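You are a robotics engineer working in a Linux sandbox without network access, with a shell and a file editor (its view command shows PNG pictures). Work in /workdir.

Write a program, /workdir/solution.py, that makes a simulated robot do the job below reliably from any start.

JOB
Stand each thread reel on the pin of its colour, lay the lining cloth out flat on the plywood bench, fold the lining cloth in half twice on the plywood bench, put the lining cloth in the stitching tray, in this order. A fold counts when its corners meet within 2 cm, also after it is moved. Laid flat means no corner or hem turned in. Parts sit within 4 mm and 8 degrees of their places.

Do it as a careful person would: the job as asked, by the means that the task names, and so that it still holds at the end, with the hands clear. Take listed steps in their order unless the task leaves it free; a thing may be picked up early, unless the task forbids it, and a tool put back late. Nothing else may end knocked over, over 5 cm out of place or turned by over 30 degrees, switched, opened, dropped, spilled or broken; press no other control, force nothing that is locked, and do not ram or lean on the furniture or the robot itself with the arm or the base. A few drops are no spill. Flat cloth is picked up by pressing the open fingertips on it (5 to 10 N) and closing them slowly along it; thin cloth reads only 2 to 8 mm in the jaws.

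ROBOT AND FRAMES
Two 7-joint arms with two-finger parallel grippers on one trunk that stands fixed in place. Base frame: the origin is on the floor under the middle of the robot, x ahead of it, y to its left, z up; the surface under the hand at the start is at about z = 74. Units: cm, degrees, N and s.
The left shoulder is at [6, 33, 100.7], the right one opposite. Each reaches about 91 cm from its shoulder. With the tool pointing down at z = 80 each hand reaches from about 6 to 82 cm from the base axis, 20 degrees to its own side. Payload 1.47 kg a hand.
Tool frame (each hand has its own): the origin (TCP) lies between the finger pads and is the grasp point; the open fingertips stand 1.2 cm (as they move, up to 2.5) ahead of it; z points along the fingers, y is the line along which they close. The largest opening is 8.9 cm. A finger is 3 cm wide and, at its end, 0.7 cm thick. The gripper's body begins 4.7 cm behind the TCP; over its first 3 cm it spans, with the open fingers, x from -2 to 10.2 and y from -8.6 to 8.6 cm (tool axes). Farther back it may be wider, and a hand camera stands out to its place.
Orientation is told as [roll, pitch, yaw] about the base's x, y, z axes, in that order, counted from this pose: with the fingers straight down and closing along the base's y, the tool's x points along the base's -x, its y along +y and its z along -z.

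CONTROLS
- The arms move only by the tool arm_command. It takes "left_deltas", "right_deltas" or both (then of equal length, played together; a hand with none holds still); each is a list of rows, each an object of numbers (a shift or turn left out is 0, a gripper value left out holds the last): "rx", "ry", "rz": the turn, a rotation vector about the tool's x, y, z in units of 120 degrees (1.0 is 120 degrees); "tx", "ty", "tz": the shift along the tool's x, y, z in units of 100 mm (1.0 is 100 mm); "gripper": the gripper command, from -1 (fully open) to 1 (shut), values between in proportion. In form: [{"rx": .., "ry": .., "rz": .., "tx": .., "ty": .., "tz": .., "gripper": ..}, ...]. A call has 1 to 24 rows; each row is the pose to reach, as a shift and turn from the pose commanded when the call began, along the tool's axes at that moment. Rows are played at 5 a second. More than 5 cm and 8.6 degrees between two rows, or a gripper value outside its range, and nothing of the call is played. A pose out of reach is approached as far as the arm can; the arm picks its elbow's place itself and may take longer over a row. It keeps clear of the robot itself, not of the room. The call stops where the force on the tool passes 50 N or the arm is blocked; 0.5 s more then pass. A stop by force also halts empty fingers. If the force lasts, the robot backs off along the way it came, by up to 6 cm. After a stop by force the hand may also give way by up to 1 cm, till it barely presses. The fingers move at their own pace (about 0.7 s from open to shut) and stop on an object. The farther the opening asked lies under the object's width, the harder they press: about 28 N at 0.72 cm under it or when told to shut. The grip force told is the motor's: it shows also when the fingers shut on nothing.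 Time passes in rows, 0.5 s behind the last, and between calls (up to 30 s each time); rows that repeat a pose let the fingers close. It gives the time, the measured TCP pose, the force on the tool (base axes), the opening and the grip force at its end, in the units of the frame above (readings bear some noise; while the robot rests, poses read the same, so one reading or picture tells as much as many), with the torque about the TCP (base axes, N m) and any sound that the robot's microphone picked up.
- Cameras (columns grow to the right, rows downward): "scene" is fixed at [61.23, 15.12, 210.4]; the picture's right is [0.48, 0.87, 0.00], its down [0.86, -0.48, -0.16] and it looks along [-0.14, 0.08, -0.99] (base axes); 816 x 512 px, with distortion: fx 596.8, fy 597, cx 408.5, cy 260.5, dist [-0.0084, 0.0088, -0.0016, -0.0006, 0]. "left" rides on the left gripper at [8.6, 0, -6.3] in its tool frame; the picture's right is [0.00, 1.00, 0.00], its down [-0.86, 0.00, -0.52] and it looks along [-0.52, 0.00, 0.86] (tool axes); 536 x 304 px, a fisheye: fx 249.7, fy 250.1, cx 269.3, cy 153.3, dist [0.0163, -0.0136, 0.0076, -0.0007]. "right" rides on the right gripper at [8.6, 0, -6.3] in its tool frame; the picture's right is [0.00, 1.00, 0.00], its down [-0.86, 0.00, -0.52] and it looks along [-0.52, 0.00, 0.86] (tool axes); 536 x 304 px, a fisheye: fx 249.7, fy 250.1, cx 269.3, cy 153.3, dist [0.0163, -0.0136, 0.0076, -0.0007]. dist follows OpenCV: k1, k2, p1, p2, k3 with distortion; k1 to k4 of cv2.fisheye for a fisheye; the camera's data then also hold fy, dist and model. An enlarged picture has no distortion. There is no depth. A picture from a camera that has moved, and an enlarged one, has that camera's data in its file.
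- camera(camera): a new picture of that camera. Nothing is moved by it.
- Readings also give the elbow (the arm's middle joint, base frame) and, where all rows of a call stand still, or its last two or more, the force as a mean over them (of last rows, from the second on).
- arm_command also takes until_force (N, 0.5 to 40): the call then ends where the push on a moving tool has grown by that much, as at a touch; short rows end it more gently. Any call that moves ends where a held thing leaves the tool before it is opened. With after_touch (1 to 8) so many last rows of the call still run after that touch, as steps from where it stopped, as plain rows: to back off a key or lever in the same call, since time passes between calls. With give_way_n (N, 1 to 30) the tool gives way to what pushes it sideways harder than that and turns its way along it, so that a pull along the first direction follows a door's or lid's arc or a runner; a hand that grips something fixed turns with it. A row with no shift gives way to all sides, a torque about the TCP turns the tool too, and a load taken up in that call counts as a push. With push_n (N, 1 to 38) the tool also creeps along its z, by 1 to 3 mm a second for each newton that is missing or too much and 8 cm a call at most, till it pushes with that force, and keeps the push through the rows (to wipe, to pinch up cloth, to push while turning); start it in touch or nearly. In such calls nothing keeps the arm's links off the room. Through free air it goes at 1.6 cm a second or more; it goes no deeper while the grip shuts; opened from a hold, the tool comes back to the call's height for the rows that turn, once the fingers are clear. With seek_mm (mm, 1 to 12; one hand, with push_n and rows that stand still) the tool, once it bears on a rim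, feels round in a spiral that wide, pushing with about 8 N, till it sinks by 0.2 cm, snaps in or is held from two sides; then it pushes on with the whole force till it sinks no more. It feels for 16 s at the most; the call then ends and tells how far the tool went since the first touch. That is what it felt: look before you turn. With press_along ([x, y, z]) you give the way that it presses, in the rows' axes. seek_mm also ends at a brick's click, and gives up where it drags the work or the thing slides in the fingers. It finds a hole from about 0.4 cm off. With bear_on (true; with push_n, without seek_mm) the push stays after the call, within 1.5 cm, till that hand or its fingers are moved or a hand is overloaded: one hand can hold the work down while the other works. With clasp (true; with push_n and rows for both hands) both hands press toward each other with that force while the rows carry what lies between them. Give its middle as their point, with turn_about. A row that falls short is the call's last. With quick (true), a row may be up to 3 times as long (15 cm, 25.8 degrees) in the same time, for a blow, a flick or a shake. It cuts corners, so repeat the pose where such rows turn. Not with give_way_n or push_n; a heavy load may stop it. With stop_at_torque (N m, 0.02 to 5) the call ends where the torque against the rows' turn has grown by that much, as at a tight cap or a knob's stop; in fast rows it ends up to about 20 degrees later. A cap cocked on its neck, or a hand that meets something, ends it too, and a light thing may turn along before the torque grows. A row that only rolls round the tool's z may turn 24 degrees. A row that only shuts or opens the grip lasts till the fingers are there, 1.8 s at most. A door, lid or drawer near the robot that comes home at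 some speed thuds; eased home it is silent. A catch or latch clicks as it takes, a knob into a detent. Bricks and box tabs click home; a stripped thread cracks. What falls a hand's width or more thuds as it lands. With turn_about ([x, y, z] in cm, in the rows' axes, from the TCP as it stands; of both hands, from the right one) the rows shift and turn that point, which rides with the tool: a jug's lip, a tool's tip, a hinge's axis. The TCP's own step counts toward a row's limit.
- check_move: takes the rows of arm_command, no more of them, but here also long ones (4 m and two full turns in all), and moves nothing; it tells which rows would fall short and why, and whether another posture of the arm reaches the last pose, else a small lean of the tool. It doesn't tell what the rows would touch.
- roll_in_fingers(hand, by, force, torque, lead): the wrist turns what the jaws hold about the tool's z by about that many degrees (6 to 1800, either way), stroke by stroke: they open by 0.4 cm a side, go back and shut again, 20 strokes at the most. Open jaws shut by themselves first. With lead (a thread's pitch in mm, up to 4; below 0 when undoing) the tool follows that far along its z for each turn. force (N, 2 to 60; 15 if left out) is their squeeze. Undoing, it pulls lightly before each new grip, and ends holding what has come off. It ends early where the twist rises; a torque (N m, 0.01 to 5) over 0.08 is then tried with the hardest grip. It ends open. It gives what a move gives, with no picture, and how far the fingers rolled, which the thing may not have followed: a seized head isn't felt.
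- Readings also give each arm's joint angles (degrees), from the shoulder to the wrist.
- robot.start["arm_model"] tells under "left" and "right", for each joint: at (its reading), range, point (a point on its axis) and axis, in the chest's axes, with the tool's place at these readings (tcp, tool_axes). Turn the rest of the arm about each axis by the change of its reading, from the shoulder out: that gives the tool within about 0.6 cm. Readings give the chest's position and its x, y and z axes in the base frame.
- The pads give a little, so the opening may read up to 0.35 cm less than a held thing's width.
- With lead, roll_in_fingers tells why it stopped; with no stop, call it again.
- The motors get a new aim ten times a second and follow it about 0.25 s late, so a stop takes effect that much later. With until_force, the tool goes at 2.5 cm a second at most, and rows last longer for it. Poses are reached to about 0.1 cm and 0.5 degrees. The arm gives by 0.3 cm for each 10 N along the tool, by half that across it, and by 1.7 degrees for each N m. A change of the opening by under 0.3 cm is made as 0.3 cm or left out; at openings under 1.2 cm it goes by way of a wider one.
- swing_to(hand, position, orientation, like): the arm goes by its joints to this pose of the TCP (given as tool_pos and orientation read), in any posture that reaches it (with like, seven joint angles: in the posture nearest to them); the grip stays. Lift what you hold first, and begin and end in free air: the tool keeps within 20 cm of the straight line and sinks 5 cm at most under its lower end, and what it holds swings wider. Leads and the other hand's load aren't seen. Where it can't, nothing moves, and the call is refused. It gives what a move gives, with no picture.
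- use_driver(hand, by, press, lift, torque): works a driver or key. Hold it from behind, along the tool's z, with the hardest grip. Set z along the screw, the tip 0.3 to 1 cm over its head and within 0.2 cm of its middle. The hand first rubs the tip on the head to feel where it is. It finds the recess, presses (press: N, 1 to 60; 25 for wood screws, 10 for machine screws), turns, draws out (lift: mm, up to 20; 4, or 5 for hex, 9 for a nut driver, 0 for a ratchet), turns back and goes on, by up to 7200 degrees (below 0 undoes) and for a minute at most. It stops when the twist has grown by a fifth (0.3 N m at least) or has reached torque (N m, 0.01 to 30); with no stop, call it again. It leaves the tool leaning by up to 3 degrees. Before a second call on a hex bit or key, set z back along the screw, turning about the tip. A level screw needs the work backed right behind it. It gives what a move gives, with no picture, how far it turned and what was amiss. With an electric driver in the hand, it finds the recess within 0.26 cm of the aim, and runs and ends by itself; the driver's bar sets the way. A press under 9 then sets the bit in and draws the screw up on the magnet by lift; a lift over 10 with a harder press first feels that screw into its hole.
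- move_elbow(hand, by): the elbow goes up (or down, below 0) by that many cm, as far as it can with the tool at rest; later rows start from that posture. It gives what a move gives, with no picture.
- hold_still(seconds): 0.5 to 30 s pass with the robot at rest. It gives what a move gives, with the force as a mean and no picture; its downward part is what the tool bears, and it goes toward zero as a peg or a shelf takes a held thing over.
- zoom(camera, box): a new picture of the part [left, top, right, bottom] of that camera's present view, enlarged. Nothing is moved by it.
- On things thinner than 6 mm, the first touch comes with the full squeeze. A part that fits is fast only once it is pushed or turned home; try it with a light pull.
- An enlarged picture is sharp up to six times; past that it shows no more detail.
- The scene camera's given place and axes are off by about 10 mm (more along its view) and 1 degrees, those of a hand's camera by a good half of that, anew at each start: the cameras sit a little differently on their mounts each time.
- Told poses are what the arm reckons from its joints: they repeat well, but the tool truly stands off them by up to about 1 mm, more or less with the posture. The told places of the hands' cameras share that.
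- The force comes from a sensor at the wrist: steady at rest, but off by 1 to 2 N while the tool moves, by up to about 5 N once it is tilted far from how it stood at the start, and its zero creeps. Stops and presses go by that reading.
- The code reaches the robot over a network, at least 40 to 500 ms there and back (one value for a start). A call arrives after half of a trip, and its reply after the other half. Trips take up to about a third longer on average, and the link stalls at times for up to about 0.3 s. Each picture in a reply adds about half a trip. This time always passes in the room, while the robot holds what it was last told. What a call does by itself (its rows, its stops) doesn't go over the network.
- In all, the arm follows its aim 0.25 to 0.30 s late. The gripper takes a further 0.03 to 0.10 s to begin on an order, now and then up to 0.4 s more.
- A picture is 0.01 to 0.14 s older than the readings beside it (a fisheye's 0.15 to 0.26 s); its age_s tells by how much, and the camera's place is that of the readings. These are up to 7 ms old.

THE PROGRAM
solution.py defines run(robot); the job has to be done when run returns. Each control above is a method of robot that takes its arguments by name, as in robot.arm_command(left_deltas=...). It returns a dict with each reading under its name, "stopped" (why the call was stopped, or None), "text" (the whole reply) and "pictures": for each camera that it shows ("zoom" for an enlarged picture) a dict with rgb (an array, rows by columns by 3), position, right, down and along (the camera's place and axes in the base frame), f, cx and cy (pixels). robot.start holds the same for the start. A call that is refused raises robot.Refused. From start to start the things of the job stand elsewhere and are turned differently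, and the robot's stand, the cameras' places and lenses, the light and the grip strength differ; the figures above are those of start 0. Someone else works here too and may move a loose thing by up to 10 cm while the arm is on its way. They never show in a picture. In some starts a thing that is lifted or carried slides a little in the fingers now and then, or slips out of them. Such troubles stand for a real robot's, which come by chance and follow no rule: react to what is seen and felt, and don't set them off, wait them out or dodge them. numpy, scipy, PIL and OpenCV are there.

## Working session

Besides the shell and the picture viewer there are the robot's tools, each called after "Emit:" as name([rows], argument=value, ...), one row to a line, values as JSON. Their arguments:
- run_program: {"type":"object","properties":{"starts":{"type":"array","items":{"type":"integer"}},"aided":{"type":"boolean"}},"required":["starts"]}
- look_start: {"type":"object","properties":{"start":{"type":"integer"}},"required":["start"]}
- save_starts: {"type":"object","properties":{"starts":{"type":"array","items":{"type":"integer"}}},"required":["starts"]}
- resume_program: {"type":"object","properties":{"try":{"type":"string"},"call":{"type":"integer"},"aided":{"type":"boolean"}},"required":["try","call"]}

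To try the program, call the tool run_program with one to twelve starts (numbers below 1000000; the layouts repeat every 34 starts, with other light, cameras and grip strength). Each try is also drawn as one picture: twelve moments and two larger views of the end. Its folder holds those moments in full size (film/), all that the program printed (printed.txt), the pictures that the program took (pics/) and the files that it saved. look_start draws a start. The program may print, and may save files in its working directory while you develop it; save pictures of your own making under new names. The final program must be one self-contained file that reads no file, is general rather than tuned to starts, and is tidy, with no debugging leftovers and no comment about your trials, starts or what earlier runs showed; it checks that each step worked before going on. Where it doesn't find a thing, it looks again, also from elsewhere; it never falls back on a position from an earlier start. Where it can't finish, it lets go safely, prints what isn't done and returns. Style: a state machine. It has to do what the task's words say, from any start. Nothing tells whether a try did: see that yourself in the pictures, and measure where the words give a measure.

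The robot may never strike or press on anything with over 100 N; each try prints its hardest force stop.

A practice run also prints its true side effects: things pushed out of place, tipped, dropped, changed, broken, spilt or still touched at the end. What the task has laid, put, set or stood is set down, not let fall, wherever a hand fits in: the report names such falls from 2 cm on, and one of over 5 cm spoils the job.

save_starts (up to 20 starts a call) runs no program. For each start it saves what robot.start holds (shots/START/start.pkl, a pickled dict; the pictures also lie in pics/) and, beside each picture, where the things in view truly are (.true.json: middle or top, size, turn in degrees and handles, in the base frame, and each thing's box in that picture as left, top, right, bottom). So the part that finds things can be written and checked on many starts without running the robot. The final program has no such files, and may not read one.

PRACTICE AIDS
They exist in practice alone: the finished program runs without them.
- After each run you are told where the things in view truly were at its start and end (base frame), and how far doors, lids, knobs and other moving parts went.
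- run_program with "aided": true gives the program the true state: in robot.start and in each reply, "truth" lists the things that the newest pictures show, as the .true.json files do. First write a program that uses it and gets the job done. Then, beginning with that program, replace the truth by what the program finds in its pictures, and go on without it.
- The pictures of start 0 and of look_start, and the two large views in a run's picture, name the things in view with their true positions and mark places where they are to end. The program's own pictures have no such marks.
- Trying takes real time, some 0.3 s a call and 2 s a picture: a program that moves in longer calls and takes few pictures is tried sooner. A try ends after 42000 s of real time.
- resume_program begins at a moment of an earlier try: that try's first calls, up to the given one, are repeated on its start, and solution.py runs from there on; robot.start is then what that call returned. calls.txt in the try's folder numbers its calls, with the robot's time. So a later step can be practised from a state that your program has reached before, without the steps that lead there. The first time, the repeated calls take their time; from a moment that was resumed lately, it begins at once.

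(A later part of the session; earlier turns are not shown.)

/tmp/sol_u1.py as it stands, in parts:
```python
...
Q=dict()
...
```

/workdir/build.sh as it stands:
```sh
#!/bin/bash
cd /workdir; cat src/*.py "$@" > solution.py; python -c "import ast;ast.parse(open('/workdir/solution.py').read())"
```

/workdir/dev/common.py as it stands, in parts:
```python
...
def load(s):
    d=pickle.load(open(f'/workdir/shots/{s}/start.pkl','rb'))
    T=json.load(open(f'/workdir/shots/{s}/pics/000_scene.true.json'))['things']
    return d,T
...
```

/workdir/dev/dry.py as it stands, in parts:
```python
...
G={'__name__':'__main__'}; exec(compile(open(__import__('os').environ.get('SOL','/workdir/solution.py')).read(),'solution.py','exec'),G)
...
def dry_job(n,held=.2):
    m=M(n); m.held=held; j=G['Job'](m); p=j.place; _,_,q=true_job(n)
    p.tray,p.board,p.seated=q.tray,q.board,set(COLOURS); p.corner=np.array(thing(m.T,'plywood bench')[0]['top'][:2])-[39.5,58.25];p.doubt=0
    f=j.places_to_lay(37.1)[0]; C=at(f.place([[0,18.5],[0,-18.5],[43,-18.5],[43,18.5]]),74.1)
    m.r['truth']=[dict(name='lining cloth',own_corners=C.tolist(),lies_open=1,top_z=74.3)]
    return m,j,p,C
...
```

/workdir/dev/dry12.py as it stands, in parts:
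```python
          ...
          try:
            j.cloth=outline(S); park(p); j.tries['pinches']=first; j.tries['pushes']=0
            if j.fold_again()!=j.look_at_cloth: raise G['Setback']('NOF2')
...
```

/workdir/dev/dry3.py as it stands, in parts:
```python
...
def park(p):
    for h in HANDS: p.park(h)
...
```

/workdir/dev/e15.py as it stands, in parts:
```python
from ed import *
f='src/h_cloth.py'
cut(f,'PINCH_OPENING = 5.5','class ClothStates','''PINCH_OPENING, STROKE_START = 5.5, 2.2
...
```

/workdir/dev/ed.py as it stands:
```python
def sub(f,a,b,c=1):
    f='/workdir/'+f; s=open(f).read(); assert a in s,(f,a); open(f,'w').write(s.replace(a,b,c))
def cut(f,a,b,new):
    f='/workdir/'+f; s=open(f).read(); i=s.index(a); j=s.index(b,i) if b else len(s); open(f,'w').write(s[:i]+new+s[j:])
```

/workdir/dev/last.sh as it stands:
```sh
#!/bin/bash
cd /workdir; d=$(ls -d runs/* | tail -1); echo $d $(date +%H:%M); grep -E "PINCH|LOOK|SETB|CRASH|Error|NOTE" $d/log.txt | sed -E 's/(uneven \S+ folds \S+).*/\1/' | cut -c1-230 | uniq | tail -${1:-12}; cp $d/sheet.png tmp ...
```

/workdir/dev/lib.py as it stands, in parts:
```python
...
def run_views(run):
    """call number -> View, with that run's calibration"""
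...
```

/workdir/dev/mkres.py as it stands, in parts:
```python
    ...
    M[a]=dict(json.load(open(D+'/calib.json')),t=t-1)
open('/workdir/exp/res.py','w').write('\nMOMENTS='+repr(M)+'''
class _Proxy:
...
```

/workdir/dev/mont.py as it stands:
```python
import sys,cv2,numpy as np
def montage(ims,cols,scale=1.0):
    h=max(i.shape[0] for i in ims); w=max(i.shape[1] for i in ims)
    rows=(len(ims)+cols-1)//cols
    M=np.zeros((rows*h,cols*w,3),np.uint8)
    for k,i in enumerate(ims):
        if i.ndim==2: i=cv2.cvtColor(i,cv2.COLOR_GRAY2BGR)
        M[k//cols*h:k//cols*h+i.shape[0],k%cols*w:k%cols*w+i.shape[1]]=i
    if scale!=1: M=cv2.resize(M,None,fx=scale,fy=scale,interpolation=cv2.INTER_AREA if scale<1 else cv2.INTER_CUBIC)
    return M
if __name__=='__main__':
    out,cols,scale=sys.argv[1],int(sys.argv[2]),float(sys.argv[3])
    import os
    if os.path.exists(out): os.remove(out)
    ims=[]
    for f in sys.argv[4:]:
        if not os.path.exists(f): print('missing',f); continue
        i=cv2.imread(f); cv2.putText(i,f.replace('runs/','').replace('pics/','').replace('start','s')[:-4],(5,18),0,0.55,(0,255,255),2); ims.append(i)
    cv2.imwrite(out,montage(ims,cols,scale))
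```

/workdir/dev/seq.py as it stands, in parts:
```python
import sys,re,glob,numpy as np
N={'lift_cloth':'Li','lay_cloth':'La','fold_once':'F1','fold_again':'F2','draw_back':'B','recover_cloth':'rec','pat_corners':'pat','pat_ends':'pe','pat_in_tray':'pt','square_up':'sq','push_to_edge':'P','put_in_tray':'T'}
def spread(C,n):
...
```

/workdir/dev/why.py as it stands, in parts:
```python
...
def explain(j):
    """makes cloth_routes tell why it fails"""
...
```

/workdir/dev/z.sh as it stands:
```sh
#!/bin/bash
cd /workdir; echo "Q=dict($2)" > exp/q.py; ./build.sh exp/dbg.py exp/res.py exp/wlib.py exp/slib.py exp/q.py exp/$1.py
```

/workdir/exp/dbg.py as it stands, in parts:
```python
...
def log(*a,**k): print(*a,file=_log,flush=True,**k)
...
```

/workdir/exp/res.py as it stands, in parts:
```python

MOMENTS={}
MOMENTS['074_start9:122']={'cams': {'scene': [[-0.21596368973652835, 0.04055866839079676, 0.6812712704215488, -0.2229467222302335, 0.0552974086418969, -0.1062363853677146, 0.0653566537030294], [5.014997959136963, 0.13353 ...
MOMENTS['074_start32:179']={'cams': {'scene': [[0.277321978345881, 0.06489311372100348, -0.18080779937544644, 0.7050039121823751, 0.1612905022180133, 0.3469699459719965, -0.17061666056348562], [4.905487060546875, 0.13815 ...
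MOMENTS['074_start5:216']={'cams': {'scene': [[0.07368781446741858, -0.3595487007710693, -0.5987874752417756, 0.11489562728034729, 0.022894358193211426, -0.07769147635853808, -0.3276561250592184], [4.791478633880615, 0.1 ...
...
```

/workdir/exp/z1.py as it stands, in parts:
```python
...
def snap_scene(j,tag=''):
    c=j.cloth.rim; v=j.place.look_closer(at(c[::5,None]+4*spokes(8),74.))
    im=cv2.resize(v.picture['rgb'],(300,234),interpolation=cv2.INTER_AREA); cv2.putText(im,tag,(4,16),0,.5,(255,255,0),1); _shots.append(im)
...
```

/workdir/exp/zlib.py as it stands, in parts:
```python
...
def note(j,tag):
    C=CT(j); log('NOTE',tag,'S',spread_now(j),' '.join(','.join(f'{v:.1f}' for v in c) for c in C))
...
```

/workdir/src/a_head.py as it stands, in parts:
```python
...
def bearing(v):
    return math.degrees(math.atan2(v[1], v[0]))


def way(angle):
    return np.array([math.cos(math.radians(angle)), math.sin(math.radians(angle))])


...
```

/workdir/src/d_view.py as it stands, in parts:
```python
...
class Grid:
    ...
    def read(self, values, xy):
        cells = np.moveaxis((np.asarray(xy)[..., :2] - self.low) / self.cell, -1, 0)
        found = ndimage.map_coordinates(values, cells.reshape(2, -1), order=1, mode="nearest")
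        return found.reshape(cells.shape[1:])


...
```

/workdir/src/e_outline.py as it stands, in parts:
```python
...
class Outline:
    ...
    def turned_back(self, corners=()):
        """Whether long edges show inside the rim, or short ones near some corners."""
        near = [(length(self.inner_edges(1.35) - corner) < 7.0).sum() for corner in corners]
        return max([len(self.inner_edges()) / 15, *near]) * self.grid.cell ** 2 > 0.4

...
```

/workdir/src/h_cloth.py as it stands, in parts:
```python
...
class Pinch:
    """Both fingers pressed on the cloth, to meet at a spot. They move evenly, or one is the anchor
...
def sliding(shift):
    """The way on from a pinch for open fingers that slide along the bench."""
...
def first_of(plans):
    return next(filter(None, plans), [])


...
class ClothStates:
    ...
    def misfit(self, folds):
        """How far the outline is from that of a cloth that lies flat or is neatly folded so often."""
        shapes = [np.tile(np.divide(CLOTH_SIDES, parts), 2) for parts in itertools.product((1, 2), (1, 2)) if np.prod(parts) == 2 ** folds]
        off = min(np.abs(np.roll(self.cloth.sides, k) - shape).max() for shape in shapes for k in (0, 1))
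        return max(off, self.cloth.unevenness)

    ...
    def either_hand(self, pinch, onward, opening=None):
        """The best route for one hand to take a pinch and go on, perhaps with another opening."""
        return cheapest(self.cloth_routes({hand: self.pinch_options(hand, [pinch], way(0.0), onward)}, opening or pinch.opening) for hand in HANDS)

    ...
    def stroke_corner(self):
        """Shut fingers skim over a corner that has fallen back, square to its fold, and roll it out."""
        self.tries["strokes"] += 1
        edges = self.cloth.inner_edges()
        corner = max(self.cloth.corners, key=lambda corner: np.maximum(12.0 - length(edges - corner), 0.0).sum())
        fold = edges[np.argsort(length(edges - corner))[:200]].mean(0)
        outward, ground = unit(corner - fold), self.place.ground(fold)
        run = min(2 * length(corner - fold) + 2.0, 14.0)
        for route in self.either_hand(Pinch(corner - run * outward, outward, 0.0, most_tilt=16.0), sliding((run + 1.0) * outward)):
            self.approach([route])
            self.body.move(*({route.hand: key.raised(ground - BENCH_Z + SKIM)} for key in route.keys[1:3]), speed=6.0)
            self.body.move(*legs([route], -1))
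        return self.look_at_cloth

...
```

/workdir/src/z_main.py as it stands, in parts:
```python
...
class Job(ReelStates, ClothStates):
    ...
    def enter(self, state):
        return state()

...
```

```bash
cd /workdir; sed -i "s/j.cloth=outline(S); park(p); j.tries\['pinches'\]=first; j.tries\['pushes'\]=0/j.cloth=outline(S); park(p); j.tries['pinches']=first; j.tries['pushes']=0; j.packet=None; j.ridge=0.1/" dev/dry12.py; sed -i "s/'square_up':'sq'/'stroke_corner':'sk'/" dev/seq.py; ./build.sh exp/dbg.py; cp solution.py /tmp/sol_mock.py; cd dev; (SOL=/tmp/sol_mock.py FIRST="(0,)" timeout 250 python dry12.py 0 1 3 5 7 > /tmp/m1.txt 2>&1 &) ; SOL=/tmp/sol_mock.py FIRST="(0,)" timeout 250 python dry12.py 13 18 23 32 20 2>&1 | cut -c1-330; sleep 2; cut -c1-330 /tmp/m1.txt; cat ../exp/wlib.py ../exp/slib.py | head -60
```

```text
13 | 25 | patlrll(2s) | f1D n1 [37. 12.]/90 free2(1s) | f2 -14 l l7 room1.9 L31 s5 | p[ -3. -14.]o8 | D30 l l16 room0.1 y14 (0, 45, 0) L16 s0 r1.8(2s)
18 | 25 | patlrrl(1s) | f1D n1 [36.  7.]/90 free1(1s) | f2 14 l l0 room1.4 L30 s5 | p[-2. 10.]o8 | D30 r l0 room2.3 y1 (0, 45, 0) L0 s3 r0.2(2s)
23 | 20 | patlrrl(2s) | f1D n2 [33.  3.]/98 free0(1s) | f2 14 r l7 room0.6 L31 s5 | p[-7. 13.]o0 | D30 r l7 room0.4 y-0 (0, 45, 0) L7 s0 r1.6(4s)
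32 | 25 | patrlll(1s) | f1D n1 [36. 28.]/90 free1(1s) | f2 14 l l0 room1.0 L0 s5 | p[-1.  4.]o0 | p[-1. -6.]o8 | D30 r l0 room2.2 y10 (0, 45, 0) L0 s0 r1.5(14s)
20 | 25 | patlrrl(1s) | f1D n1 [37. 10.]/90 free2(1s) | f2 -14 l l0 room1.6 L30 s5 | p[ -3. -14.]o8 | D30 r l7 room1.4 y12 (0, 45, 0) L7 s0 r1.5(2s)
0 | 20 | patrlll(1s) | f1D n6 [36. 39.]/106 free1(2s) | f2 -14 l l7 room1.4 L31 s5 | p[ 0. -4.]o8 | p[-4.  7.]o8 | D30 l l16 room0.0 y56 (0, 45, 0) L22 s3 r0.9(6s)
1 | 20 | patlrll(2s) | f1D n1 [32.  9.]/90 free2(1s) | f2 -14 l l7 room0.9 L31 s5 | p[ -3. -18.]o8 | D30 l l0 room0.1 y7 (0, 45, 0) L0 s3 r1.1(6s)
3 | 20 | patlrrl(2s) | f1D n1 [32.  9.]/90 free2(1s) | f2 -14 l l7 room0.9 L31 s5 | p[ -3. -20.]o8 | D23 r l0 room0.5 y5 (0, 45, 0) L0 s3 r1.1(13s)

from PIL import Image
_shots=[]
def _add(r,tag):
    s=min(400/r.shape[1],300/r.shape[0]); im=np.zeros((300,400,3),np.uint8); r=cv2.resize(r,None,fx=s,fy=s,interpolation=cv2.INTER_AREA)[:300,:400]; im[:r.shape[0],:r.shape[1]]=r
    cv2.putText(im,tag,(4,16),0,.5,(255,255,0),1); _shots.append(im); sheet()
def snap(j,hand,tag='',box=(148,110,388,290)):
    r=j.body.call('zoom',camera=hand,box=list(box))['pictures']['zoom']['rgb']; _add(np.clip(255*(r/255.)**.8,0,255).astype(np.uint8),tag)
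def snap_at(j,hand,point,tag='',half=60):
    v=j.place.view(hand,j.body.call('camera',camera=hand)['pictures'][hand]); c=v.pixels(np.array(point,float),anywhere=True); c=np.clip(c,[half*4/3,half],[535-half*4/3,303-half])
    snap(j,hand,tag,[int(x) for x in(c[0]-half*4/3,c[1]-half,c[0]+half*4/3,c[1]+half)])
def snap_scene(j,tag=''):
    c=j.cloth.rim; _add(j.place.look_closer(at(c[::5,None]+4*spokes(8),74.)).picture['rgb'],tag)
def sheet(n=4):
    s=_shots+[0*_shots[0]]*(-len(_shots)%n)
    Image.fromarray(np.vstack([np.hstack(s[k:k+n]) for k in range(0,len(s),n)])).save('sheet.png')
def CT(j): return np.array(cloth_truth(j.body)['own_corners'])
def note(j,tag):
    C=CT(j); log('NOTE',tag,f'S {length(C[:,None]-C).max():.1f}',' '.join(','.join(f'{v:.1f}' for v in c) for c in C),cloth_truth(j.body)['top_z'],[j.body.opening(h) for h in HANDS])
def scooping(turn,spot,z,opening):
    """the lower finger's tip at a spot"""
    y=turn.axes[:,1]; y=y*np.sign(y[2])
    return turn.touching(at(spot+opening/2*y[:2],z),opening)
def goto(j,hand,poses,opening=6.):
    r=j.body.best_route(hand,[(k,p if isinstance(p,list) else [p]) for k,p in enumerate(poses)],opening,j.place.blocks()); j.body.travel(r,j.place.overall(80.)); return r
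def ruck(j,hand,spot,sweep,op,to,force):
    b=j.body; pinch=Pinch(spot,sweep,op,force,most_tilt=7)
    R=j.cloth_routes({hand:j.pinch_options(hand,[pinch],way(0.),lambda p,t:[(0.,[])])}); j.approach(R); turn=R[0].note[1]
    aims,heights=j.press({hand:R[0].note},{hand:op}); z=heights[hand]
    steps=[(o,z) for o in(op,*np.linspace(op,to,round(1.5+1.6*(op-to))),to)]+[(to+.4,z+.8),(to+1.,z+2.),(to+1.5,z+4.),(to+1.5,z+7.),(to+1.5,z+10)]
    b.check(b.play({hand:[(pinch.pose(turn,o,h),o) for o,h in steps]},aims))
def strokes(j,grips,plan,rise,tags=True):
    """plan: for each hand the (from,to) openings of its strokes"""
    b=j.body; aims,heights=j.press(grips,{h:plan[h][0][0] for h in grips}); tracks={}
    n=len(next(iter(plan.values())))
    for k in range(n):
        for h,(pinch,turn) in grips.items():
            op,to=plan[h][k]; z=heights[h]; steps=[]
            if k: was=plan[h][k-1][1]; steps=[(was,BENCH_Z+.3),(was+.5,BENCH_Z+.9),((was+op)/2,BENCH_Z+1.1),(op,BENCH_Z+1.1),(op,BENCH_Z+1.1),(op,BENCH_Z+.4),(op,z)]
            steps+=[(o,z) for o in(op,*np.linspace(op,to,8),to)]
            tracks[h]=[(pinch.pose(turn,o,y),o) for o,y in steps]
        b.check(b.play(tracks,aims)); aims={h:t[-1][0] for h,t in tracks.items()}
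        if tags: snap(j,'right',f'stroke {k}',(168,130,368,280)); note(j,'stroke')
    for h,(pinch,turn) in grips.items():
        to=plan[h][-1][1]; tracks[h]=[(pinch.pose(turn,o,BENCH_Z+y),o) for o,y in[(to,.3),(to,rise),(to,rise),*[(o,rise) for o in np.linspace(to,0,6)],(0,rise),(0,rise)]]
    b.check(b.play(tracks,aims)); j.holding=dict(grips)
    if tags: snap(j,'right','shut',(168,130,368,280)); snap(j,'left','shut',(168,130,368,280)); note(j,'shut')

def look(j,tag):
    nxt=j.enter(j.look_at_cloth); note(j,tag); snap_scene(j,tag); return nxt
def about_anchor(turn,anchor,inward,opening,cant):
    pose=turn.leaning(cant*inward); y=pose.axes[:,1]; y=y*np.sign(y[:2]@inward)
    return pose.to(anchor-opening/2*y-tip_ahead(opening)*pose.axes[:,2])
def push(j,over=2.1,force=4.):
    C=j.cloth.corners; M=side_middles(C); k=int(np.argmin(M[:,0])); along=unit(C[k-1]-C[k-2]); inward=unit(M[k-2]-M[k])
    dist=M[k][0]-(j.place.corner[0]-over); gap=1.2
    pinch=Pinch(M[k-2]+(1.5+gap)*inward,along,8.,force,most_tilt=7)
    R=cheapest(j.cloth_routes({h:j.slide_options(h,[pinch],-(dist/inward[0]+gap)*inward)}) for h in HANDS)
    j.slide(R)
def scoop(j,depth=3.6,cant=28.,force=6.,lean=30.,back_cant=0.):
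```

```bash
cd /workdir; cut -c1-330 /tmp/m1.txt | tail -2; python - <<'E'
import json
c=json.load(open('/workdir/runs/104_start13/calib.json')); c['t']=267.1
s=open('/workdir/exp/res.py').read()
import re
s=re.sub(r"MOMENTS\['0.*\n","",s)
s=s.replace("MOMENTS={}\n","MOMENTS={}\nMOMENTS['104_start13:130']=%r\n"%c)
open('/workdir/exp/res.py','w').write(s)
E
cat > exp/k1.py <<'E'

def experiment(name,j):
    j.folds=2; j.cloth_steps=2; j.trailed=way(0.); j.toward_fold=way(-90.); j.touch_up=j.pat_ends; j.ridge=.2
    st=j.look_at_cloth
    for k in range(Q.get('n',20)):
        nx=j.enter(st)
        if st==j.look_at_cloth:
            note(j,f'look m{j.misfit(2):.1f} tb {j.cloth.turned_back()}'); snap_scene(j,'before '+(nx.__name__ if nx else 'END'))
        st=nx
        if st is None or st==j.lift_cloth: log('NOTE END',st); break
E
sed -n 225,243p runs/104_start13/log.txt | cut -c1-220; grep TRAIL runs/104_start13/log.txt | cut -c1-100; cat dev/why.py | head -40; cat dev/crs.py | head -30
```

```text
3 | 20 | patlrrl(2s) | f1D n1 [32.  9.]/90 free2(1s) | f2 -14 l l7 room0.9 L31 s5 | p[ -3. -20.]o8 | D23 r l0 room0.5 y5 (0, 45, 0) L0 s3 r1.1(13s)
5 | 20 | patlrrl(1s) | f1D n1 [32.  0.]/90 free2(1s) | f2 -14 l l7 room1.2 L31 s5 | p[ -3. -20.]o8 | D30 r l7 room0.4 y-4 (0, 30, 20) L25 s0 r1.3(8s)
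      C 25.2,30.4,74.1 24.9,-7.0,74.1 25.3,-6.6,74.8 25.4,30.0,74.2 0.52 74.8
  #123 [253.3s real 678 cpu 10] arm_c  L [35.9  -2.89 76.81] h0 l[-7.  5.] w0.35 F[ 0.  -0.3  0.3] T[0.03 0.03 0.  ]
      C 25.4,29.4,74.1 27.9,-7.0,74.1 27.4,-6.9,74.5 25.5,29.0,74.2 0.48 76.6
  PINCH left spot [35.65 -2.66] in 90 ridge False open 5.9 F 20.0 h0 lean [-7. -0.] -> w 0.35
  #124 [257.3s real 707 cpu 10] arm_c  L [36.13 24.87 80.05] h-0 l[ -7. -30.] w0.35 F[-0.2 -0.1  0.8] T[0.11 0.09 0.02]
      C 25.4,29.4,74.1 30.2,18.9,77.2 26.5,21.4,78.5 25.5,29.0,74.2 0.26 79.9
  #125 [259.3s real 724 cpu 10] arm_c {'until_force': 15.0} L [36.03 27.26 77.36] h-1 l[ -7. -30.] w0.35 F[-0.3 -0.3  1.8] T[0.01 0.08 0.02]
      C 25.4,29.4,74.1 30.5,21.0,74.3 26.6,23.5,77.3 25.4,29.0,74.2 0.25 77.9
  #126 [261.3s real 738 cpu 10] arm_c  L [36.01 27.79 78.04] h-0 l[ -7. -30.] w2.97 F[-0.2  0.3  0.8] T[0.04 0.08 0.02]
      C 25.4,29.4,74.1 30.7,21.4,74.3 26.1,28.9,77.1 25.4,29.0,74.2 0.25 77.3
  #127 [264.7s real 753 cpu 10] arm_c  L [35.94 33.86 91.08] h-1 l[ -7. -30.] w2.97 F[-0.6  0.1  0.9] T[0.04 0.09 0.01]
      C 25.4,29.4,74.1 31.7,22.4,74.6 25.7,29.9,74.2 25.4,29.0,74.2 0.25 76.4
STATE look_at_cloth
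  #128 [266.7s real 755 cpu 10] swing  L [28.93 52.31 95.02] h25 l[ 0. -0.] w2.97 F[-0.3  0.3  0.5] T[-0.04  0.04  0.01] dq 58 off 1.3
  #129 camera scene
  #130 zoom scene
  MISFIT 21.71 15.81 0.89 bare 0.0
  LOOK #130 area 398 sides [21.87 18.36 21.29 18.18] uneven 0.9 folds 1 stuck 0 (0.25, [[25.4, 29.4, 74.1], [31.7, 22.4, 74.6], [25.7, 29.9, 74.2], [25.4, 29.0, 74.2]])
STATE pat_ends
  TRAIL hands 2 dir 180 run 55 right [33.    2.66 76.5 ] h-90 l[0. 0.] hung h-90 l[83. 36.] left [33
  TRAIL hands 2 dir -0 run 23 right [44.9  -4.84 74.74] h-90 l[-20.   0.] hung h-90 l[0. 0.] left [4
  TRAIL hands 2 dir 0 run 55 right [70.    9.31 77.33] h-88 l[12. 28.] hung h-88 l[12. 28.] left [70
  TRAIL hands 2 dir 180 run 51 right [33.   -0.53 76.5 ] h-90 l[0. 0.] hung h-90 l[61. 25.] left [33
  TRAIL hands 2 dir -0 run 23 right [45.05 -4.01 74.74] h-90 l[-20.   0.] hung h-90 l[0. 0.] left [4
  TRAIL hands 1 dir 0 run 50 right [70.   15.5  77.34] h-93 l[11. 28.] hung h-93 l[11. 28.]
  TRAIL hands 2 dir 0 run 50 right [70.    5.49 76.83] h90 l[12.  7.] hung h90 l[12.  7.] left [70. 
from dry3 import *
def explain(j):
    """makes cloth_routes tell why it fails"""
    body=j.body; cr=j.cloth_routes
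    def routes(options,*a,**how):
        R=cr(options,*a,**how); s=[]
        if not all(options.values()): print('    no grip',[h for h,o in options.items() if not o]); return R
        counts=G['leg_counts'](itertools.chain(*options.values())); ends=np.cumsum([0,*counts]); ok={}
        for h,o in options.items():
            arm=body.arm[h]; first,reached=arm.solve([x[1][0] for x in o]*3,np.repeat(G['SWIVELS'],len(o))); oo=list(itertools.compress(o*3,reached))
            if how.get('onward'): oo=o; first=np.tile(body.joints(h),(len(o),1)); reached=np.ones(len(o),bool)
            post,_=arm.follow(first[reached],[G['between'](x[1],counts) for x in oo])
            pos=np.array([[p.pos for p in [x[1][0]]+G['between'](x[1],counts)] for x in oo])
            tcp=arm.tool(*arm.links(post.reshape(-1,7)))[0].reshape(pos.shape)
            good=(length(tcp-pos)<.3); rng=arm.in_range(post); room=body.room(h,post,a[0] if a else 5.5,j.place.blocks())
            def far(m): return np.where(m.all(1),ends[-1]+1,np.argmin(m,1))
            f=np.minimum(np.minimum(far(good),far(rng)),far(room>0)); b=f.argmax(); ok[h]=post[f>ends[-1]]
            if f[b]>ends[-1]: s.append(f'{h} ok {len(ok[h])}')
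            else: i=f[b]; s.append(f'{h} fails leg {np.searchsorted(ends,i)} at {pos[b,i].round()} reach {good[b,i]:d} range {rng[b,i]:d} {post[b,i].round()} room {room[b,i]:.1f}')
        if not R and all(len(v) for v in ok.values()) and len(ok)==2:
            A=[G['apart'](body.arm['left'].balls(a,5.5),body.arm['right'].balls(b,5.5)) for a in ok['left'][:25] for b in ok['right'][:25]]
            a=max(A,key=min); s.append(f'apart {a.min():.1f} leg {np.searchsorted(ends,a.argmin())}')
        print('   ',*s,'FOUND' if R else '',sep=' | '); return R
    j.cloth_routes=routes
from lib import *
from PIL import Image
import pickle
items=[]
for d in sorted(glob.glob(f'/workdir/runs/{sys.argv[1]}_start*')):
    V=run_views(d.split('/')[-1])
    for c,(e,w) in V.cal['cams'].items(): V.cams[c].wood=np.array(w,np.float32)
    st=''
    for l in open(d+'/log.txt'):
        if l.startswith('STATE') and 'look_at' not in l: st=l.split()[1]
        if l.startswith('  LOOK') and st in sys.argv[2:]:
            m=re.search(r'#(\d+) area (\d+) .*stuck \d+ (.*)',l); n=int(m[1]); C=np.array(eval(m[3])[1]); v=V[n]
            g=Grid((15,-70),(105,70),.5); P=g.points(74.2); P=P[largest_patch(cloth_share(v.tones_at(P))>.5)][:,:2]
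            o=Outline(v,P.min(0)-4,P.max(0)+4)
            groups=[C[np.argsort(C[:,1])[:2]],C[np.argsort(C[:,1])[2:]]] if int(m[2])>600 else [C]
            for G in groups:
                S=length(G[:,None]-G).max(); c=o.corners[length(o.corners-np.median(G[:,:2],0)).argmin()]; c=c+2.5*np.sign(o.corners.mean(0)-c)
                g=Grid(c-3.5,c+3.5,.05); px=np.nan_to_num(v.pixels(g.points(74.2)),nan=-5).astype(np.float32)
                im=cv2.remap(v.rgb,px,None,cv2.INTER_LINEAR)[:140,:140].copy()
                cr=np.clip(o.grid.read(o.creases*(o.depth>.9),g.points(0))[:140,:140]*255/.04,0,255).astype(np.uint8); cr=np.dstack([cr]*3)
                cr[...,2]=np.maximum(cr[...,2],70*(o.grid.read(o.depth,g.points(0))[:140,:140]<1.5))
                for p in G: cv2.circle(im,tuple(((p[:2]-g.low)/g.cell).astype(int)[::-1].tolist()),2,(0,255,255),1)
                im=np.ascontiguousarray(np.hstack([im[::-1,::-1],cr[::-1,::-1]])); cv2.putText(im,f"{d.split('start')[-1]}#{n} S{S:.1f}",(4,14),0,.45,(255,255,255),1); items.append(im)
C=6
while len(items)%C: items.append(items[0]*0)
Image.fromarray(np.vstack([np.hstack(items[i:i+C]) for i in range(0,len(items),C)])).save('/workdir/tmp/a.png')
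```

```bash
cd /workdir; pkill -f dry12; dev/z.sh k1 "n=20"; echo ok
```

```text
ok
```

Emit:
resume_program(try="104_start13", call=130, aided=true)

```text
start 13: the program ran to its end; ended at 301 s after 29 calls; force stops 0; side effects: none; picture: runs/105_start13/film.png
truly, at the start (base frame, cm): stitching tray middle [56.1, -23.8, 76.7], turned -84.0 degrees; thread reel middle [45.4, 55.4, 76.8], turned -98.0 degrees; thread reel middle [53.4, 29.1, 76.8], turned -127.0 degrees; thread reel middle [46.7, 44.2, 77.7], turned -91.0 degrees; thread reel middle [52.9, 44.1, 77.7], turned -91.0 degrees; thread reel middle [33.0, 28.0, 76.8], turned 43.0 degrees; lining cloth middle [50.4, 11.6, 76.1], its own corners [[56.4, 17.8, 74.1], [61.0, 7.3, 74.1], [47.2, 0.1, 74.1], [38.3, 22.3, 74.1]], 28% lying open; plywood bench top [64.5, 5.7, 74.0], turned -90.0 degrees; stitching tray top [52.7, -24.1, 74.5], turned -84.0 degrees; reel board middle [46.7, 44.2, 74.4], turned -91.0 degrees
truly, at the end (base frame, cm): stitching tray middle [56.1, -23.8, 76.7], turned -84.0 degrees; thread reel middle [45.4, 55.4, 76.8], turned -98.0 degrees; thread reel middle [58.3, 53.9, 76.8], turned -98.0 degrees; thread reel middle [46.7, 44.2, 77.7], turned -91.0 degrees; thread reel middle [52.9, 44.1, 77.7], turned -91.0 degrees; thread reel middle [52.1, 54.0, 76.8], turned 80.0 degrees; lining cloth middle [35.6, 20.9, 74.3], its own corners [[25.4, 29.4, 74.1], [30.7, 21.7, 74.3], [25.6, 29.9, 74.2], [25.4, 29.0, 74.2]], 26% lying open; plywood bench top [64.5, 5.7, 74.0], turned -90.0 degrees; stitching tray top [52.7, -24.1, 74.5], turned -84.0 degrees; reel board middle [46.7, 44.2, 74.4], turned -91.0 degrees
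```

```bash
cd /workdir; dev/last.sh 30; grep -A14 "STATE stroke" runs/105_start13/log.txt | cut -c1-170 | head -50
```

```text
runs/105_start13 12:21
  LOOK #2 area 397 sides [21.87 18.36 21.26 18.17] uneven 0.9 folds 1
NOTE look m0.9 tb True S 9.6 25.4,29.4,74.1 31.7,22.4,74.6 25.7,29.9,74.2 25.4,29.0,74.2 76.4 [2.97, 3.52]
  LOOK #5 area 398 sides [21.87 18.36 21.27 18.19] uneven 0.9 folds 1
NOTE look m0.9 tb True S 9.6 25.4,29.4,74.1 31.7,22.4,74.6 25.7,29.9,74.2 25.4,29.0,74.2 76.4 [2.97, 3.52]
  LOOK #8 area 397 sides [21.88 18.37 21.23 18.17] uneven 0.9 folds 1
NOTE look m0.9 tb True S 9.6 25.4,29.4,74.1 31.7,22.4,74.6 25.7,29.9,74.2 25.4,29.0,74.2 76.4 [2.97, 3.52]
  LOOK #11 area 397 sides [21.88 18.36 21.24 18.18] uneven 0.9 folds 1
NOTE look m0.9 tb True S 9.6 25.4,29.4,74.1 31.7,22.4,74.6 25.7,29.9,74.2 25.4,29.0,74.2 76.4 [2.97, 3.52]
  LOOK #24 area 398 sides [21.92 18.4  21.27 18.07] uneven 1.0 folds 1
NOTE look m1.0 tb True S 9.7 25.4,29.4,74.1 30.7,21.7,74.3 25.6,29.9,74.2 25.4,29.0,74.2 76.2 [0.0, 3.52]
NOTE END <bound method ClothStates.lift_cloth of <<run_path>.Job object at 0x7f7c1cfbd940>>
STATE stroke_corner
STATE look_at_cloth
  #4 camera scene
  #5 zoom scene
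  LOOK #5 area 398 sides [21.87 18.36 21.27 18.19] uneven 0.9 folds 1 stuck 0 (0.25, [[25.4, 29.4, 74.1], [31.7, 22.4, 74.6], [25.7, 29.9, 74.2], [25.4, 29.0, 74.2]])
NOTE look m0.9 tb True S 9.6 25.4,29.4,74.1 31.7,22.4,74.6 25.7,29.9,74.2 25.4,29.0,74.2 76.4 [2.97, 3.52]
  #6 zoom scene
STATE stroke_corner
STATE look_at_cloth
  #7 camera scene
  #8 zoom scene
  LOOK #8 area 397 sides [21.88 18.37 21.23 18.17] uneven 0.9 folds 1 stuck 0 (0.25, [[25.4, 29.4, 74.1], [31.7, 22.4, 74.6], [25.7, 29.9, 74.2], [25.4, 29.0, 74.2]])
NOTE look m0.9 tb True S 9.6 25.4,29.4,74.1 31.7,22.4,74.6 25.7,29.9,74.2 25.4,29.0,74.2 76.4 [2.97, 3.52]
  #9 zoom scene
STATE stroke_corner
STATE look_at_cloth
  #10 camera scene
  #11 zoom scene
  LOOK #11 area 397 sides [21.88 18.36 21.24 18.18] uneven 0.9 folds 1 stuck 0 (0.25, [[25.4, 29.4, 74.1], [31.7, 22.4, 74.6], [25.7, 29.9, 74.2], [25.4, 29.0, 74.2]])
NOTE look m0.9 tb True S 9.6 25.4,29.4,74.1 31.7,22.4,74.6 25.7,29.9,74.2 25.4,29.0,74.2 76.4 [2.97, 3.52]
  #12 zoom scene
STATE pat_ends
  #13 [273.6s real 11 cpu 3] swing  L [36.15 26.18 91.02] h0 l[-0.  0.] w2.97 F[ 0.  -0.1  0.5] T[0.02 0.02 0.01] dq 51 off 0.7
  #14 [274.6s real 12 cpu 3] arm_c  L [36.23 26.3  83.41] h0 l[-0. -0.] w0.0 F[ 0.  -0.2  0.3] T[0.03 0.02 0.  ]
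      C 25.4,29.4,74.1 31.7,22.4,74.6 25.7,29.9,74.2 25.4,29.0,74.2 0.25 76.4
  #15 [277.3s real 15 cpu 3] arm_c {'until_force': 15.0} L [36.27 26.22 78.28] h0 l[ 0. -0.] w0.0 F[0.  0.  0.6] T[-0.01  0.02 -0.  ]
      C 25.4,29.4,74.1 31.7,22.4,74.6 25.7,29.9,74.2 25.4,29.0,74.2 0.25 76.4
  #16 [278.6s real 19 cpu 3] arm_c  L [36.3  26.18 76.63] h0 l[-0.  0.] w0.0 F[-4.   1.2 16.3] T[ 0.1  -0.13  0.  ]
      C 25.4,29.4,74.1 31.7,22.3,74.5 25.7,29.9,74.2 25.4,29.0,74.2 0.25 76.4
```

View /workdir/tmp/a.png

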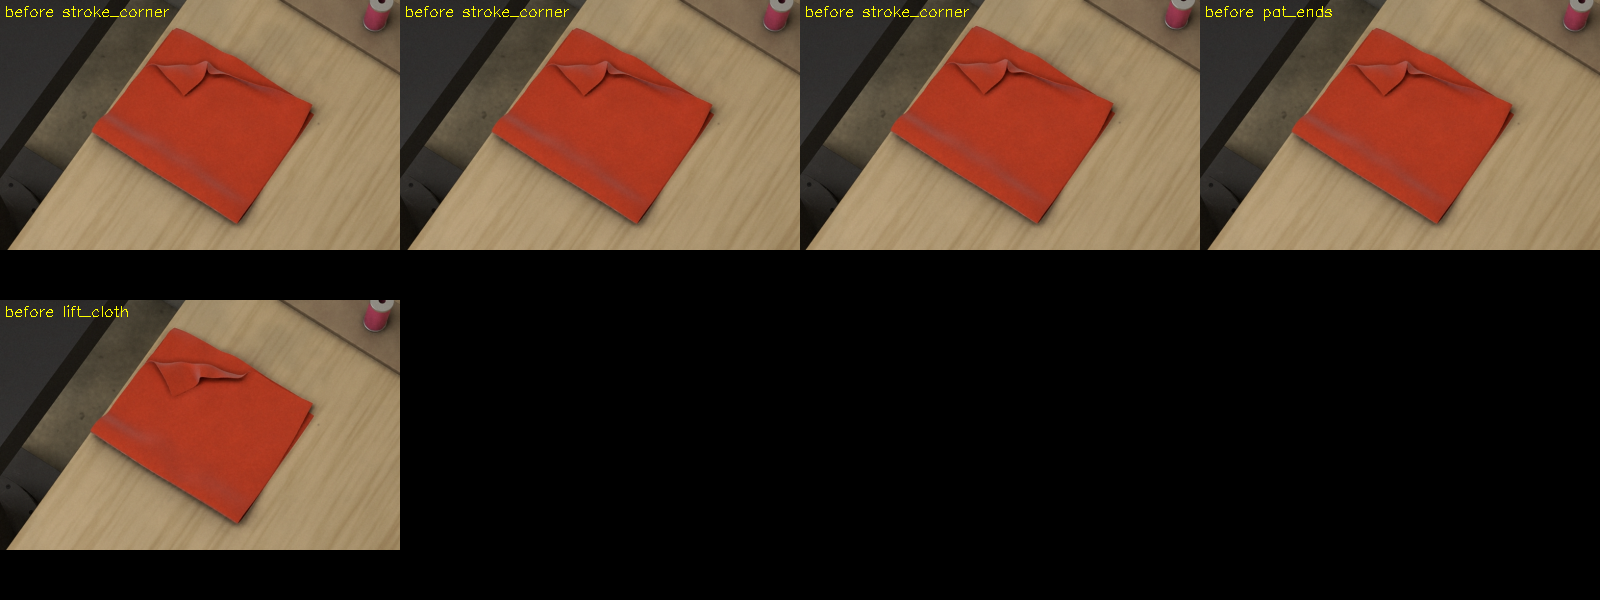

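```bash
cd /workdir/dev; cat dry3.py | head -30; cat lib.py | head -30; cat > k1.py <<'E'
from why import *
import lib
V=lib.run_views('104_start13')
for c,(e,w) in V.cal['cams'].items(): V.cams[c].wood=np.array(w,np.float32)
o=G['Outline'](V[130],np.array([20,5.]),np.array([52,36.]))
m,j,p,C0=dry_job(13,.3); park(p); j.cloth=o; explain(j)
eh=j.either_hand
def e(pinch,*a): print(pinch); return eh(pinch,*a)
j.either_hand=e
j.stroke_corner()
E
SOL=/tmp/sol_mock.py python k1.py 2>&1 | tail -12
```

```text
from dry import *
import types
G['LIMIT'][:]=[1e9,1e9]
class Fake:
    def __init__(s,C): s.C=np.array(C,np.float32)
    def tones_at(s,P):
        m=np.ones(P.shape[:-1],bool); C=s.C
        sg=np.sign(across(C[1]-C[0])@(C[2]-C[1]))
        for a,b in zip(C,np.roll(C,-1,0)): m&=sg*((b-a)[0]*(P[...,1]-a[1])-(b-a)[1]*(P[...,0]-a[0]))>0
        return np.stack([m*0+.5,m*.84,m*0.],-1).astype(np.float32)
def outline(C): return G['Outline'](Fake(C),C.min(0)-4,C.max(0)+4)
def stretchy(j):
    at_=j.body.attempt
    def att(*legs,**o):
        if o.get('until_force')==2.5: legs=[{h:j.body.pose(h).shifted([0,SIDE[h]*.5]) for h in HANDS}]
        return at_(*legs,**o)
    j.body.attempt=att
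def park(p):
    for h in HANDS: p.park(h)
def blunt(C,ks):
    D=[]
    for k in range(4): D+=[C[k]+5*unit(C[k-1]-C[k]),C[k]+5*unit(C[k-3]-C[k])] if k in ks else [C[k]]
    return np.array(D)
if __name__=='__main__':
  for n in map(int,sys.argv[1:]):
    m,j,p,C=dry_job(n,.4); C=C[:,:2]; out=[n]; t0=time.process_time(); stretchy(j)
    try:
        for ks,ridge in (((0,1),True),((2,3),True),((2,3),False)) if os.environ.get('LIFT','1')=='1' else ():
            G['P']['ridge']=ridge; j.cloth=outline(blunt(C,ks))
            park(p); j.lift_cloth(); out.append('lift '+' '.join(f'{g[0].spot.round()}' for g in j.holding.values())+f' {"R" if j.pleated else "E"} away{j.away:d}'); j.lay_cloth(); out[-1]+=f' w{j.way_laid[1]:.0f} away{j.way_laid[2]:d} d{j.way_laid[3]}'
import glob,sys,os,time,re
from common import *
from mont import montage
for _f in sorted(glob.glob('/workdir/src/*.py')): exec(compile(open(_f).read(),_f,'exec'))
np.set_printoptions(precision=2,suppress=True,linewidth=170)
def calls(run): return {j['n']:j for j in map(json.loads,open(f'/workdir/runs/{run}/joints.jsonl'))}
def run_views(run):
    """call number -> View, with that run's calibration"""
    D=f'/workdir/runs/{run}'; J=calls(run); cal=json.load(open(D+'/calib.json')) if os.path.exists(D+'/calib.json') else None
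    cams={c:Camera(c,loadpic(f'{D}/pics/000_{c}.png')) for c in('scene','left','right')}
    if cal:
        for c in cams: cams[c].error=np.array((cal['cams'][c][0]+[0])[:7])
    fs=sorted((f for f in glob.glob(D+'/pics/*.png') if not os.path.basename(f).startswith('000')),key=lambda f:int(os.path.basename(f).split('_')[0]))
    ns=[n for n,j in J.items() if j['control'] in('camera','zoom')][:len(fs)]
    class L(dict):
        def __missing__(s,n):
            v=View(cams[n],loadpic(f'{D}/pics/000_{n}.png')) if isinstance(n,str) else View(cams[J[n]['args']['camera']],loadpic(fs[ns.index(n)])); s[n]=v
            prev=[j for k,j in J.items() if not isinstance(n,str) and k<n and 'left_width' in j]
            if prev:
                for h in HANDS:
                    c,r=Arm(h,[0,0,100.7]).balls(np.array([prev[-1][h+'_joint angles']]),prev[-1][h+'_width']); v.balls+=list(zip(c[0],r))
            return v
    V=L(); V.ns=ns; V.J=J; V.cams=cams; V.cal=cal; return V
Pinch(spot=array([34.08, 20.63]), sweep=array([-0.66,  0.75]), opening=0.0, force=10.0, anchored=False, step=0.0, most_tilt=16.0)
    | left fails leg 2 at [28. 29. 77.] reach 1 range 1 [  9. -13.  -6. 169.  17.  37.  30.] room -0.7 | 
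    | right ok 15 | 
```

```bash
cd /workdir; python - <<'E'
import sys; sys.path.insert(0,'dev')
from ed import *
sub('src/h_cloth.py','''        for route in self.either_hand(Pinch(corner - run * outward, outward, 0.0, most_tilt=16.0), sliding((run + 1.0) * outward)):
''','''        fingers = [Pinch(corner - run * outward, way(bearing(outward) + skew), 0.0, most_tilt=28.0) for skew in (0, 40, -40, 90)]
        for route in first_of(self.either_hand(pinch, sliding((run + 1.0) * outward)) for pinch in fingers):
''')
E
dev/z.sh k1 "n=20"; echo ok
```

```text
ok
```

Emit:
resume_program(try="104_start13", call=130, aided=true)

```text
start 13: the program ran to its end; ended at 377 s after 60 calls; force stops 0; side effects: none; picture: runs/106_start13/film.png
truly, at the start (base frame, cm): stitching tray middle [56.1, -23.8, 76.7], turned -84.0 degrees; thread reel middle [45.4, 55.4, 76.8], turned -98.0 degrees; thread reel middle [53.4, 29.1, 76.8], turned -127.0 degrees; thread reel middle [46.7, 44.2, 77.7], turned -91.0 degrees; thread reel middle [52.9, 44.1, 77.7], turned -91.0 degrees; thread reel middle [33.0, 28.0, 76.8], turned 43.0 degrees; lining cloth middle [50.4, 11.6, 76.1], its own corners [[56.4, 17.8, 74.1], [61.0, 7.3, 74.1], [47.2, 0.1, 74.1], [38.3, 22.3, 74.1]], 28% lying open; plywood bench top [64.5, 5.7, 74.0], turned -90.0 degrees; stitching tray top [52.7, -24.1, 74.5], turned -84.0 degrees; reel board middle [46.7, 44.2, 74.4], turned -91.0 degrees
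truly, at the end (base frame, cm): stitching tray middle [56.1, -23.8, 76.7], turned -84.0 degrees; thread reel middle [45.4, 55.4, 76.8], turned -98.0 degrees; thread reel middle [58.3, 53.9, 76.8], turned -98.0 degrees; thread reel middle [46.7, 44.2, 77.7], turned -91.0 degrees; thread reel middle [52.9, 44.1, 77.7], turned -91.0 degrees; thread reel middle [52.1, 54.0, 76.8], turned 80.0 degrees; lining cloth middle [49.4, -23.4, 75.9], its own corners [[47.2, -7.0, 74.1], [63.0, -30.0, 75.8], [63.5, -32.0, 74.9], [63.1, -32.5, 74.7]], 30% lying open; plywood bench top [64.5, 5.7, 74.0], turned -90.0 degrees; stitching tray top [52.7, -24.1, 74.5], turned -84.0 degrees; reel board middle [46.7, 44.2, 74.4], turned -91.0 degrees
```

```bash
cd /workdir; dev/last.sh 30; grep -A14 "STATE stroke" runs/106_start13/log.txt | cut -c1-170 | head -16
```

```text
runs/106_start13 12:26
  LOOK #2 area 398 sides [21.86 18.36 21.28 18.18] uneven 0.9 folds 1
NOTE look m0.9 tb True S 9.6 25.4,29.4,74.1 31.7,22.4,74.6 25.7,29.9,74.2 25.4,29.0,74.2 76.4 [2.97, 3.52]
  LOOK #10 area 400 sides [21.9  18.21 21.43 18.33] uneven 0.6 folds 1
NOTE look m0.6 tb False S 1.9 25.4,29.4,74.1 26.1,29.2,75.8 25.7,30.0,74.1 25.4,29.0,74.2 75.9 [0.0, 3.52]
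  LOOK #23 area 400 sides [21.93 18.18 21.47 18.31] uneven 0.6 folds 2
NOTE look m0.6 tb False S 1.9 25.4,29.4,74.1 26.2,29.2,75.8 25.7,30.0,74.1 25.4,29.0,74.2 75.9 [0.0, 3.52]
  LOOK #34 area 398 sides [21.44 18.33 21.49 18.35] uneven 0.6 folds 2
NOTE look m0.6 tb False S 3.2 23.6,16.9,72.6 23.0,15.8,75.5 22.9,16.8,73.8 23.3,16.5,72.8 75.5 [8.01, 3.52]
  PINCH right spot [25.18 14.41] in -5 ridge True open 2.825699435476134 F 5.0 h85 lean [ 1. 16.] -> w 0.33
  NOTE jaw over 1.8 S 5.3 up [-1.5  2.2  1.7 -0.9] x [2.1 1.9 2.4 0.7] y [-3.6  0.1  0.  -0.1]
  LOOK #55 area 476 sides [23.87 17.83 34.   20.56] uneven 5.0 folds 2
NOTE look m12.5 tb True S 30.1 47.2,-7.0,74.1 63.0,-30.0,75.8 63.5,-32.0,74.9 63.1,-32.5,74.7 80.2 [8.01, 2.99]
NOTE END <bound method ClothStates.lift_cloth of <<run_path>.Job object at 0x7f0ba8a1d940>>
STATE stroke_corner
  #4 [272.2s real 5 cpu 1] swing  L [35.09 20.67 91.02] h1 l[-28.  -1.] w2.97 F[-0.5  0.   0.8] T[ 0.01  0.14 -0.  ] dq 54 off 1.5
  #5 [274.0s real 6 cpu 1] arm_c  L [35.2  20.53 83.84] h1 l[-28.  -0.] w0.0 F[-0.3  0.1  0.9] T[-0.01  0.12  0.01]
      C 25.4,29.4,74.1 31.7,22.4,74.6 25.7,29.9,74.2 25.4,29.0,74.2 0.25 76.4
  #6 [278.2s real 19 cpu 1] arm_c  L [26.   30.94 77.48] h1 l[-28.  -0.] w0.0 F[0.  0.  0.9] T[0.01 0.09 0.  ]
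      C 25.4,29.4,74.1 26.1,29.2,75.8 25.7,30.0,74.1 25.4,29.0,74.2 0.25 75.9
  #7 [279.6s real 21 cpu 1] arm_c  L [26.1  31.01 91.01] h1 l[-28.  -1.] w0.0 F[-0.4 -0.1  0.6] T[0.03 0.13 0.01]
      C 25.4,29.4,74.1 26.1,29.2,75.8 25.7,30.0,74.1 25.4,29.0,74.2 0.25 75.9
STATE look_at_cloth
  #8 [281.4s real 22 cpu 1] swing  L [29.   52.28 95.04] h25 l[ 0. -0.] w0.0 F[ 0.1 -0.2  0.2] T[0.04 0.03 0.02] dq 48 off 1.2
  #9 camera scene
  #10 zoom scene
  LOOK #10 area 400 sides [21.9  18.21 21.43 18.33] uneven 0.6 folds 1 stuck 0 (0.25, [[25.4, 29.4, 74.1], [26.1, 29.2, 75.8], [25.7, 30.0, 74.1], [25.4, 29.0, 74.2]])
NOTE look m0.6 tb False S 1.9 25.4,29.4,74.1 26.1,29.2,75.8 25.7,30.0,74.1 25.4,29.0,74.2 75.9 [0.0, 3.52]
  #11 zoom scene
```

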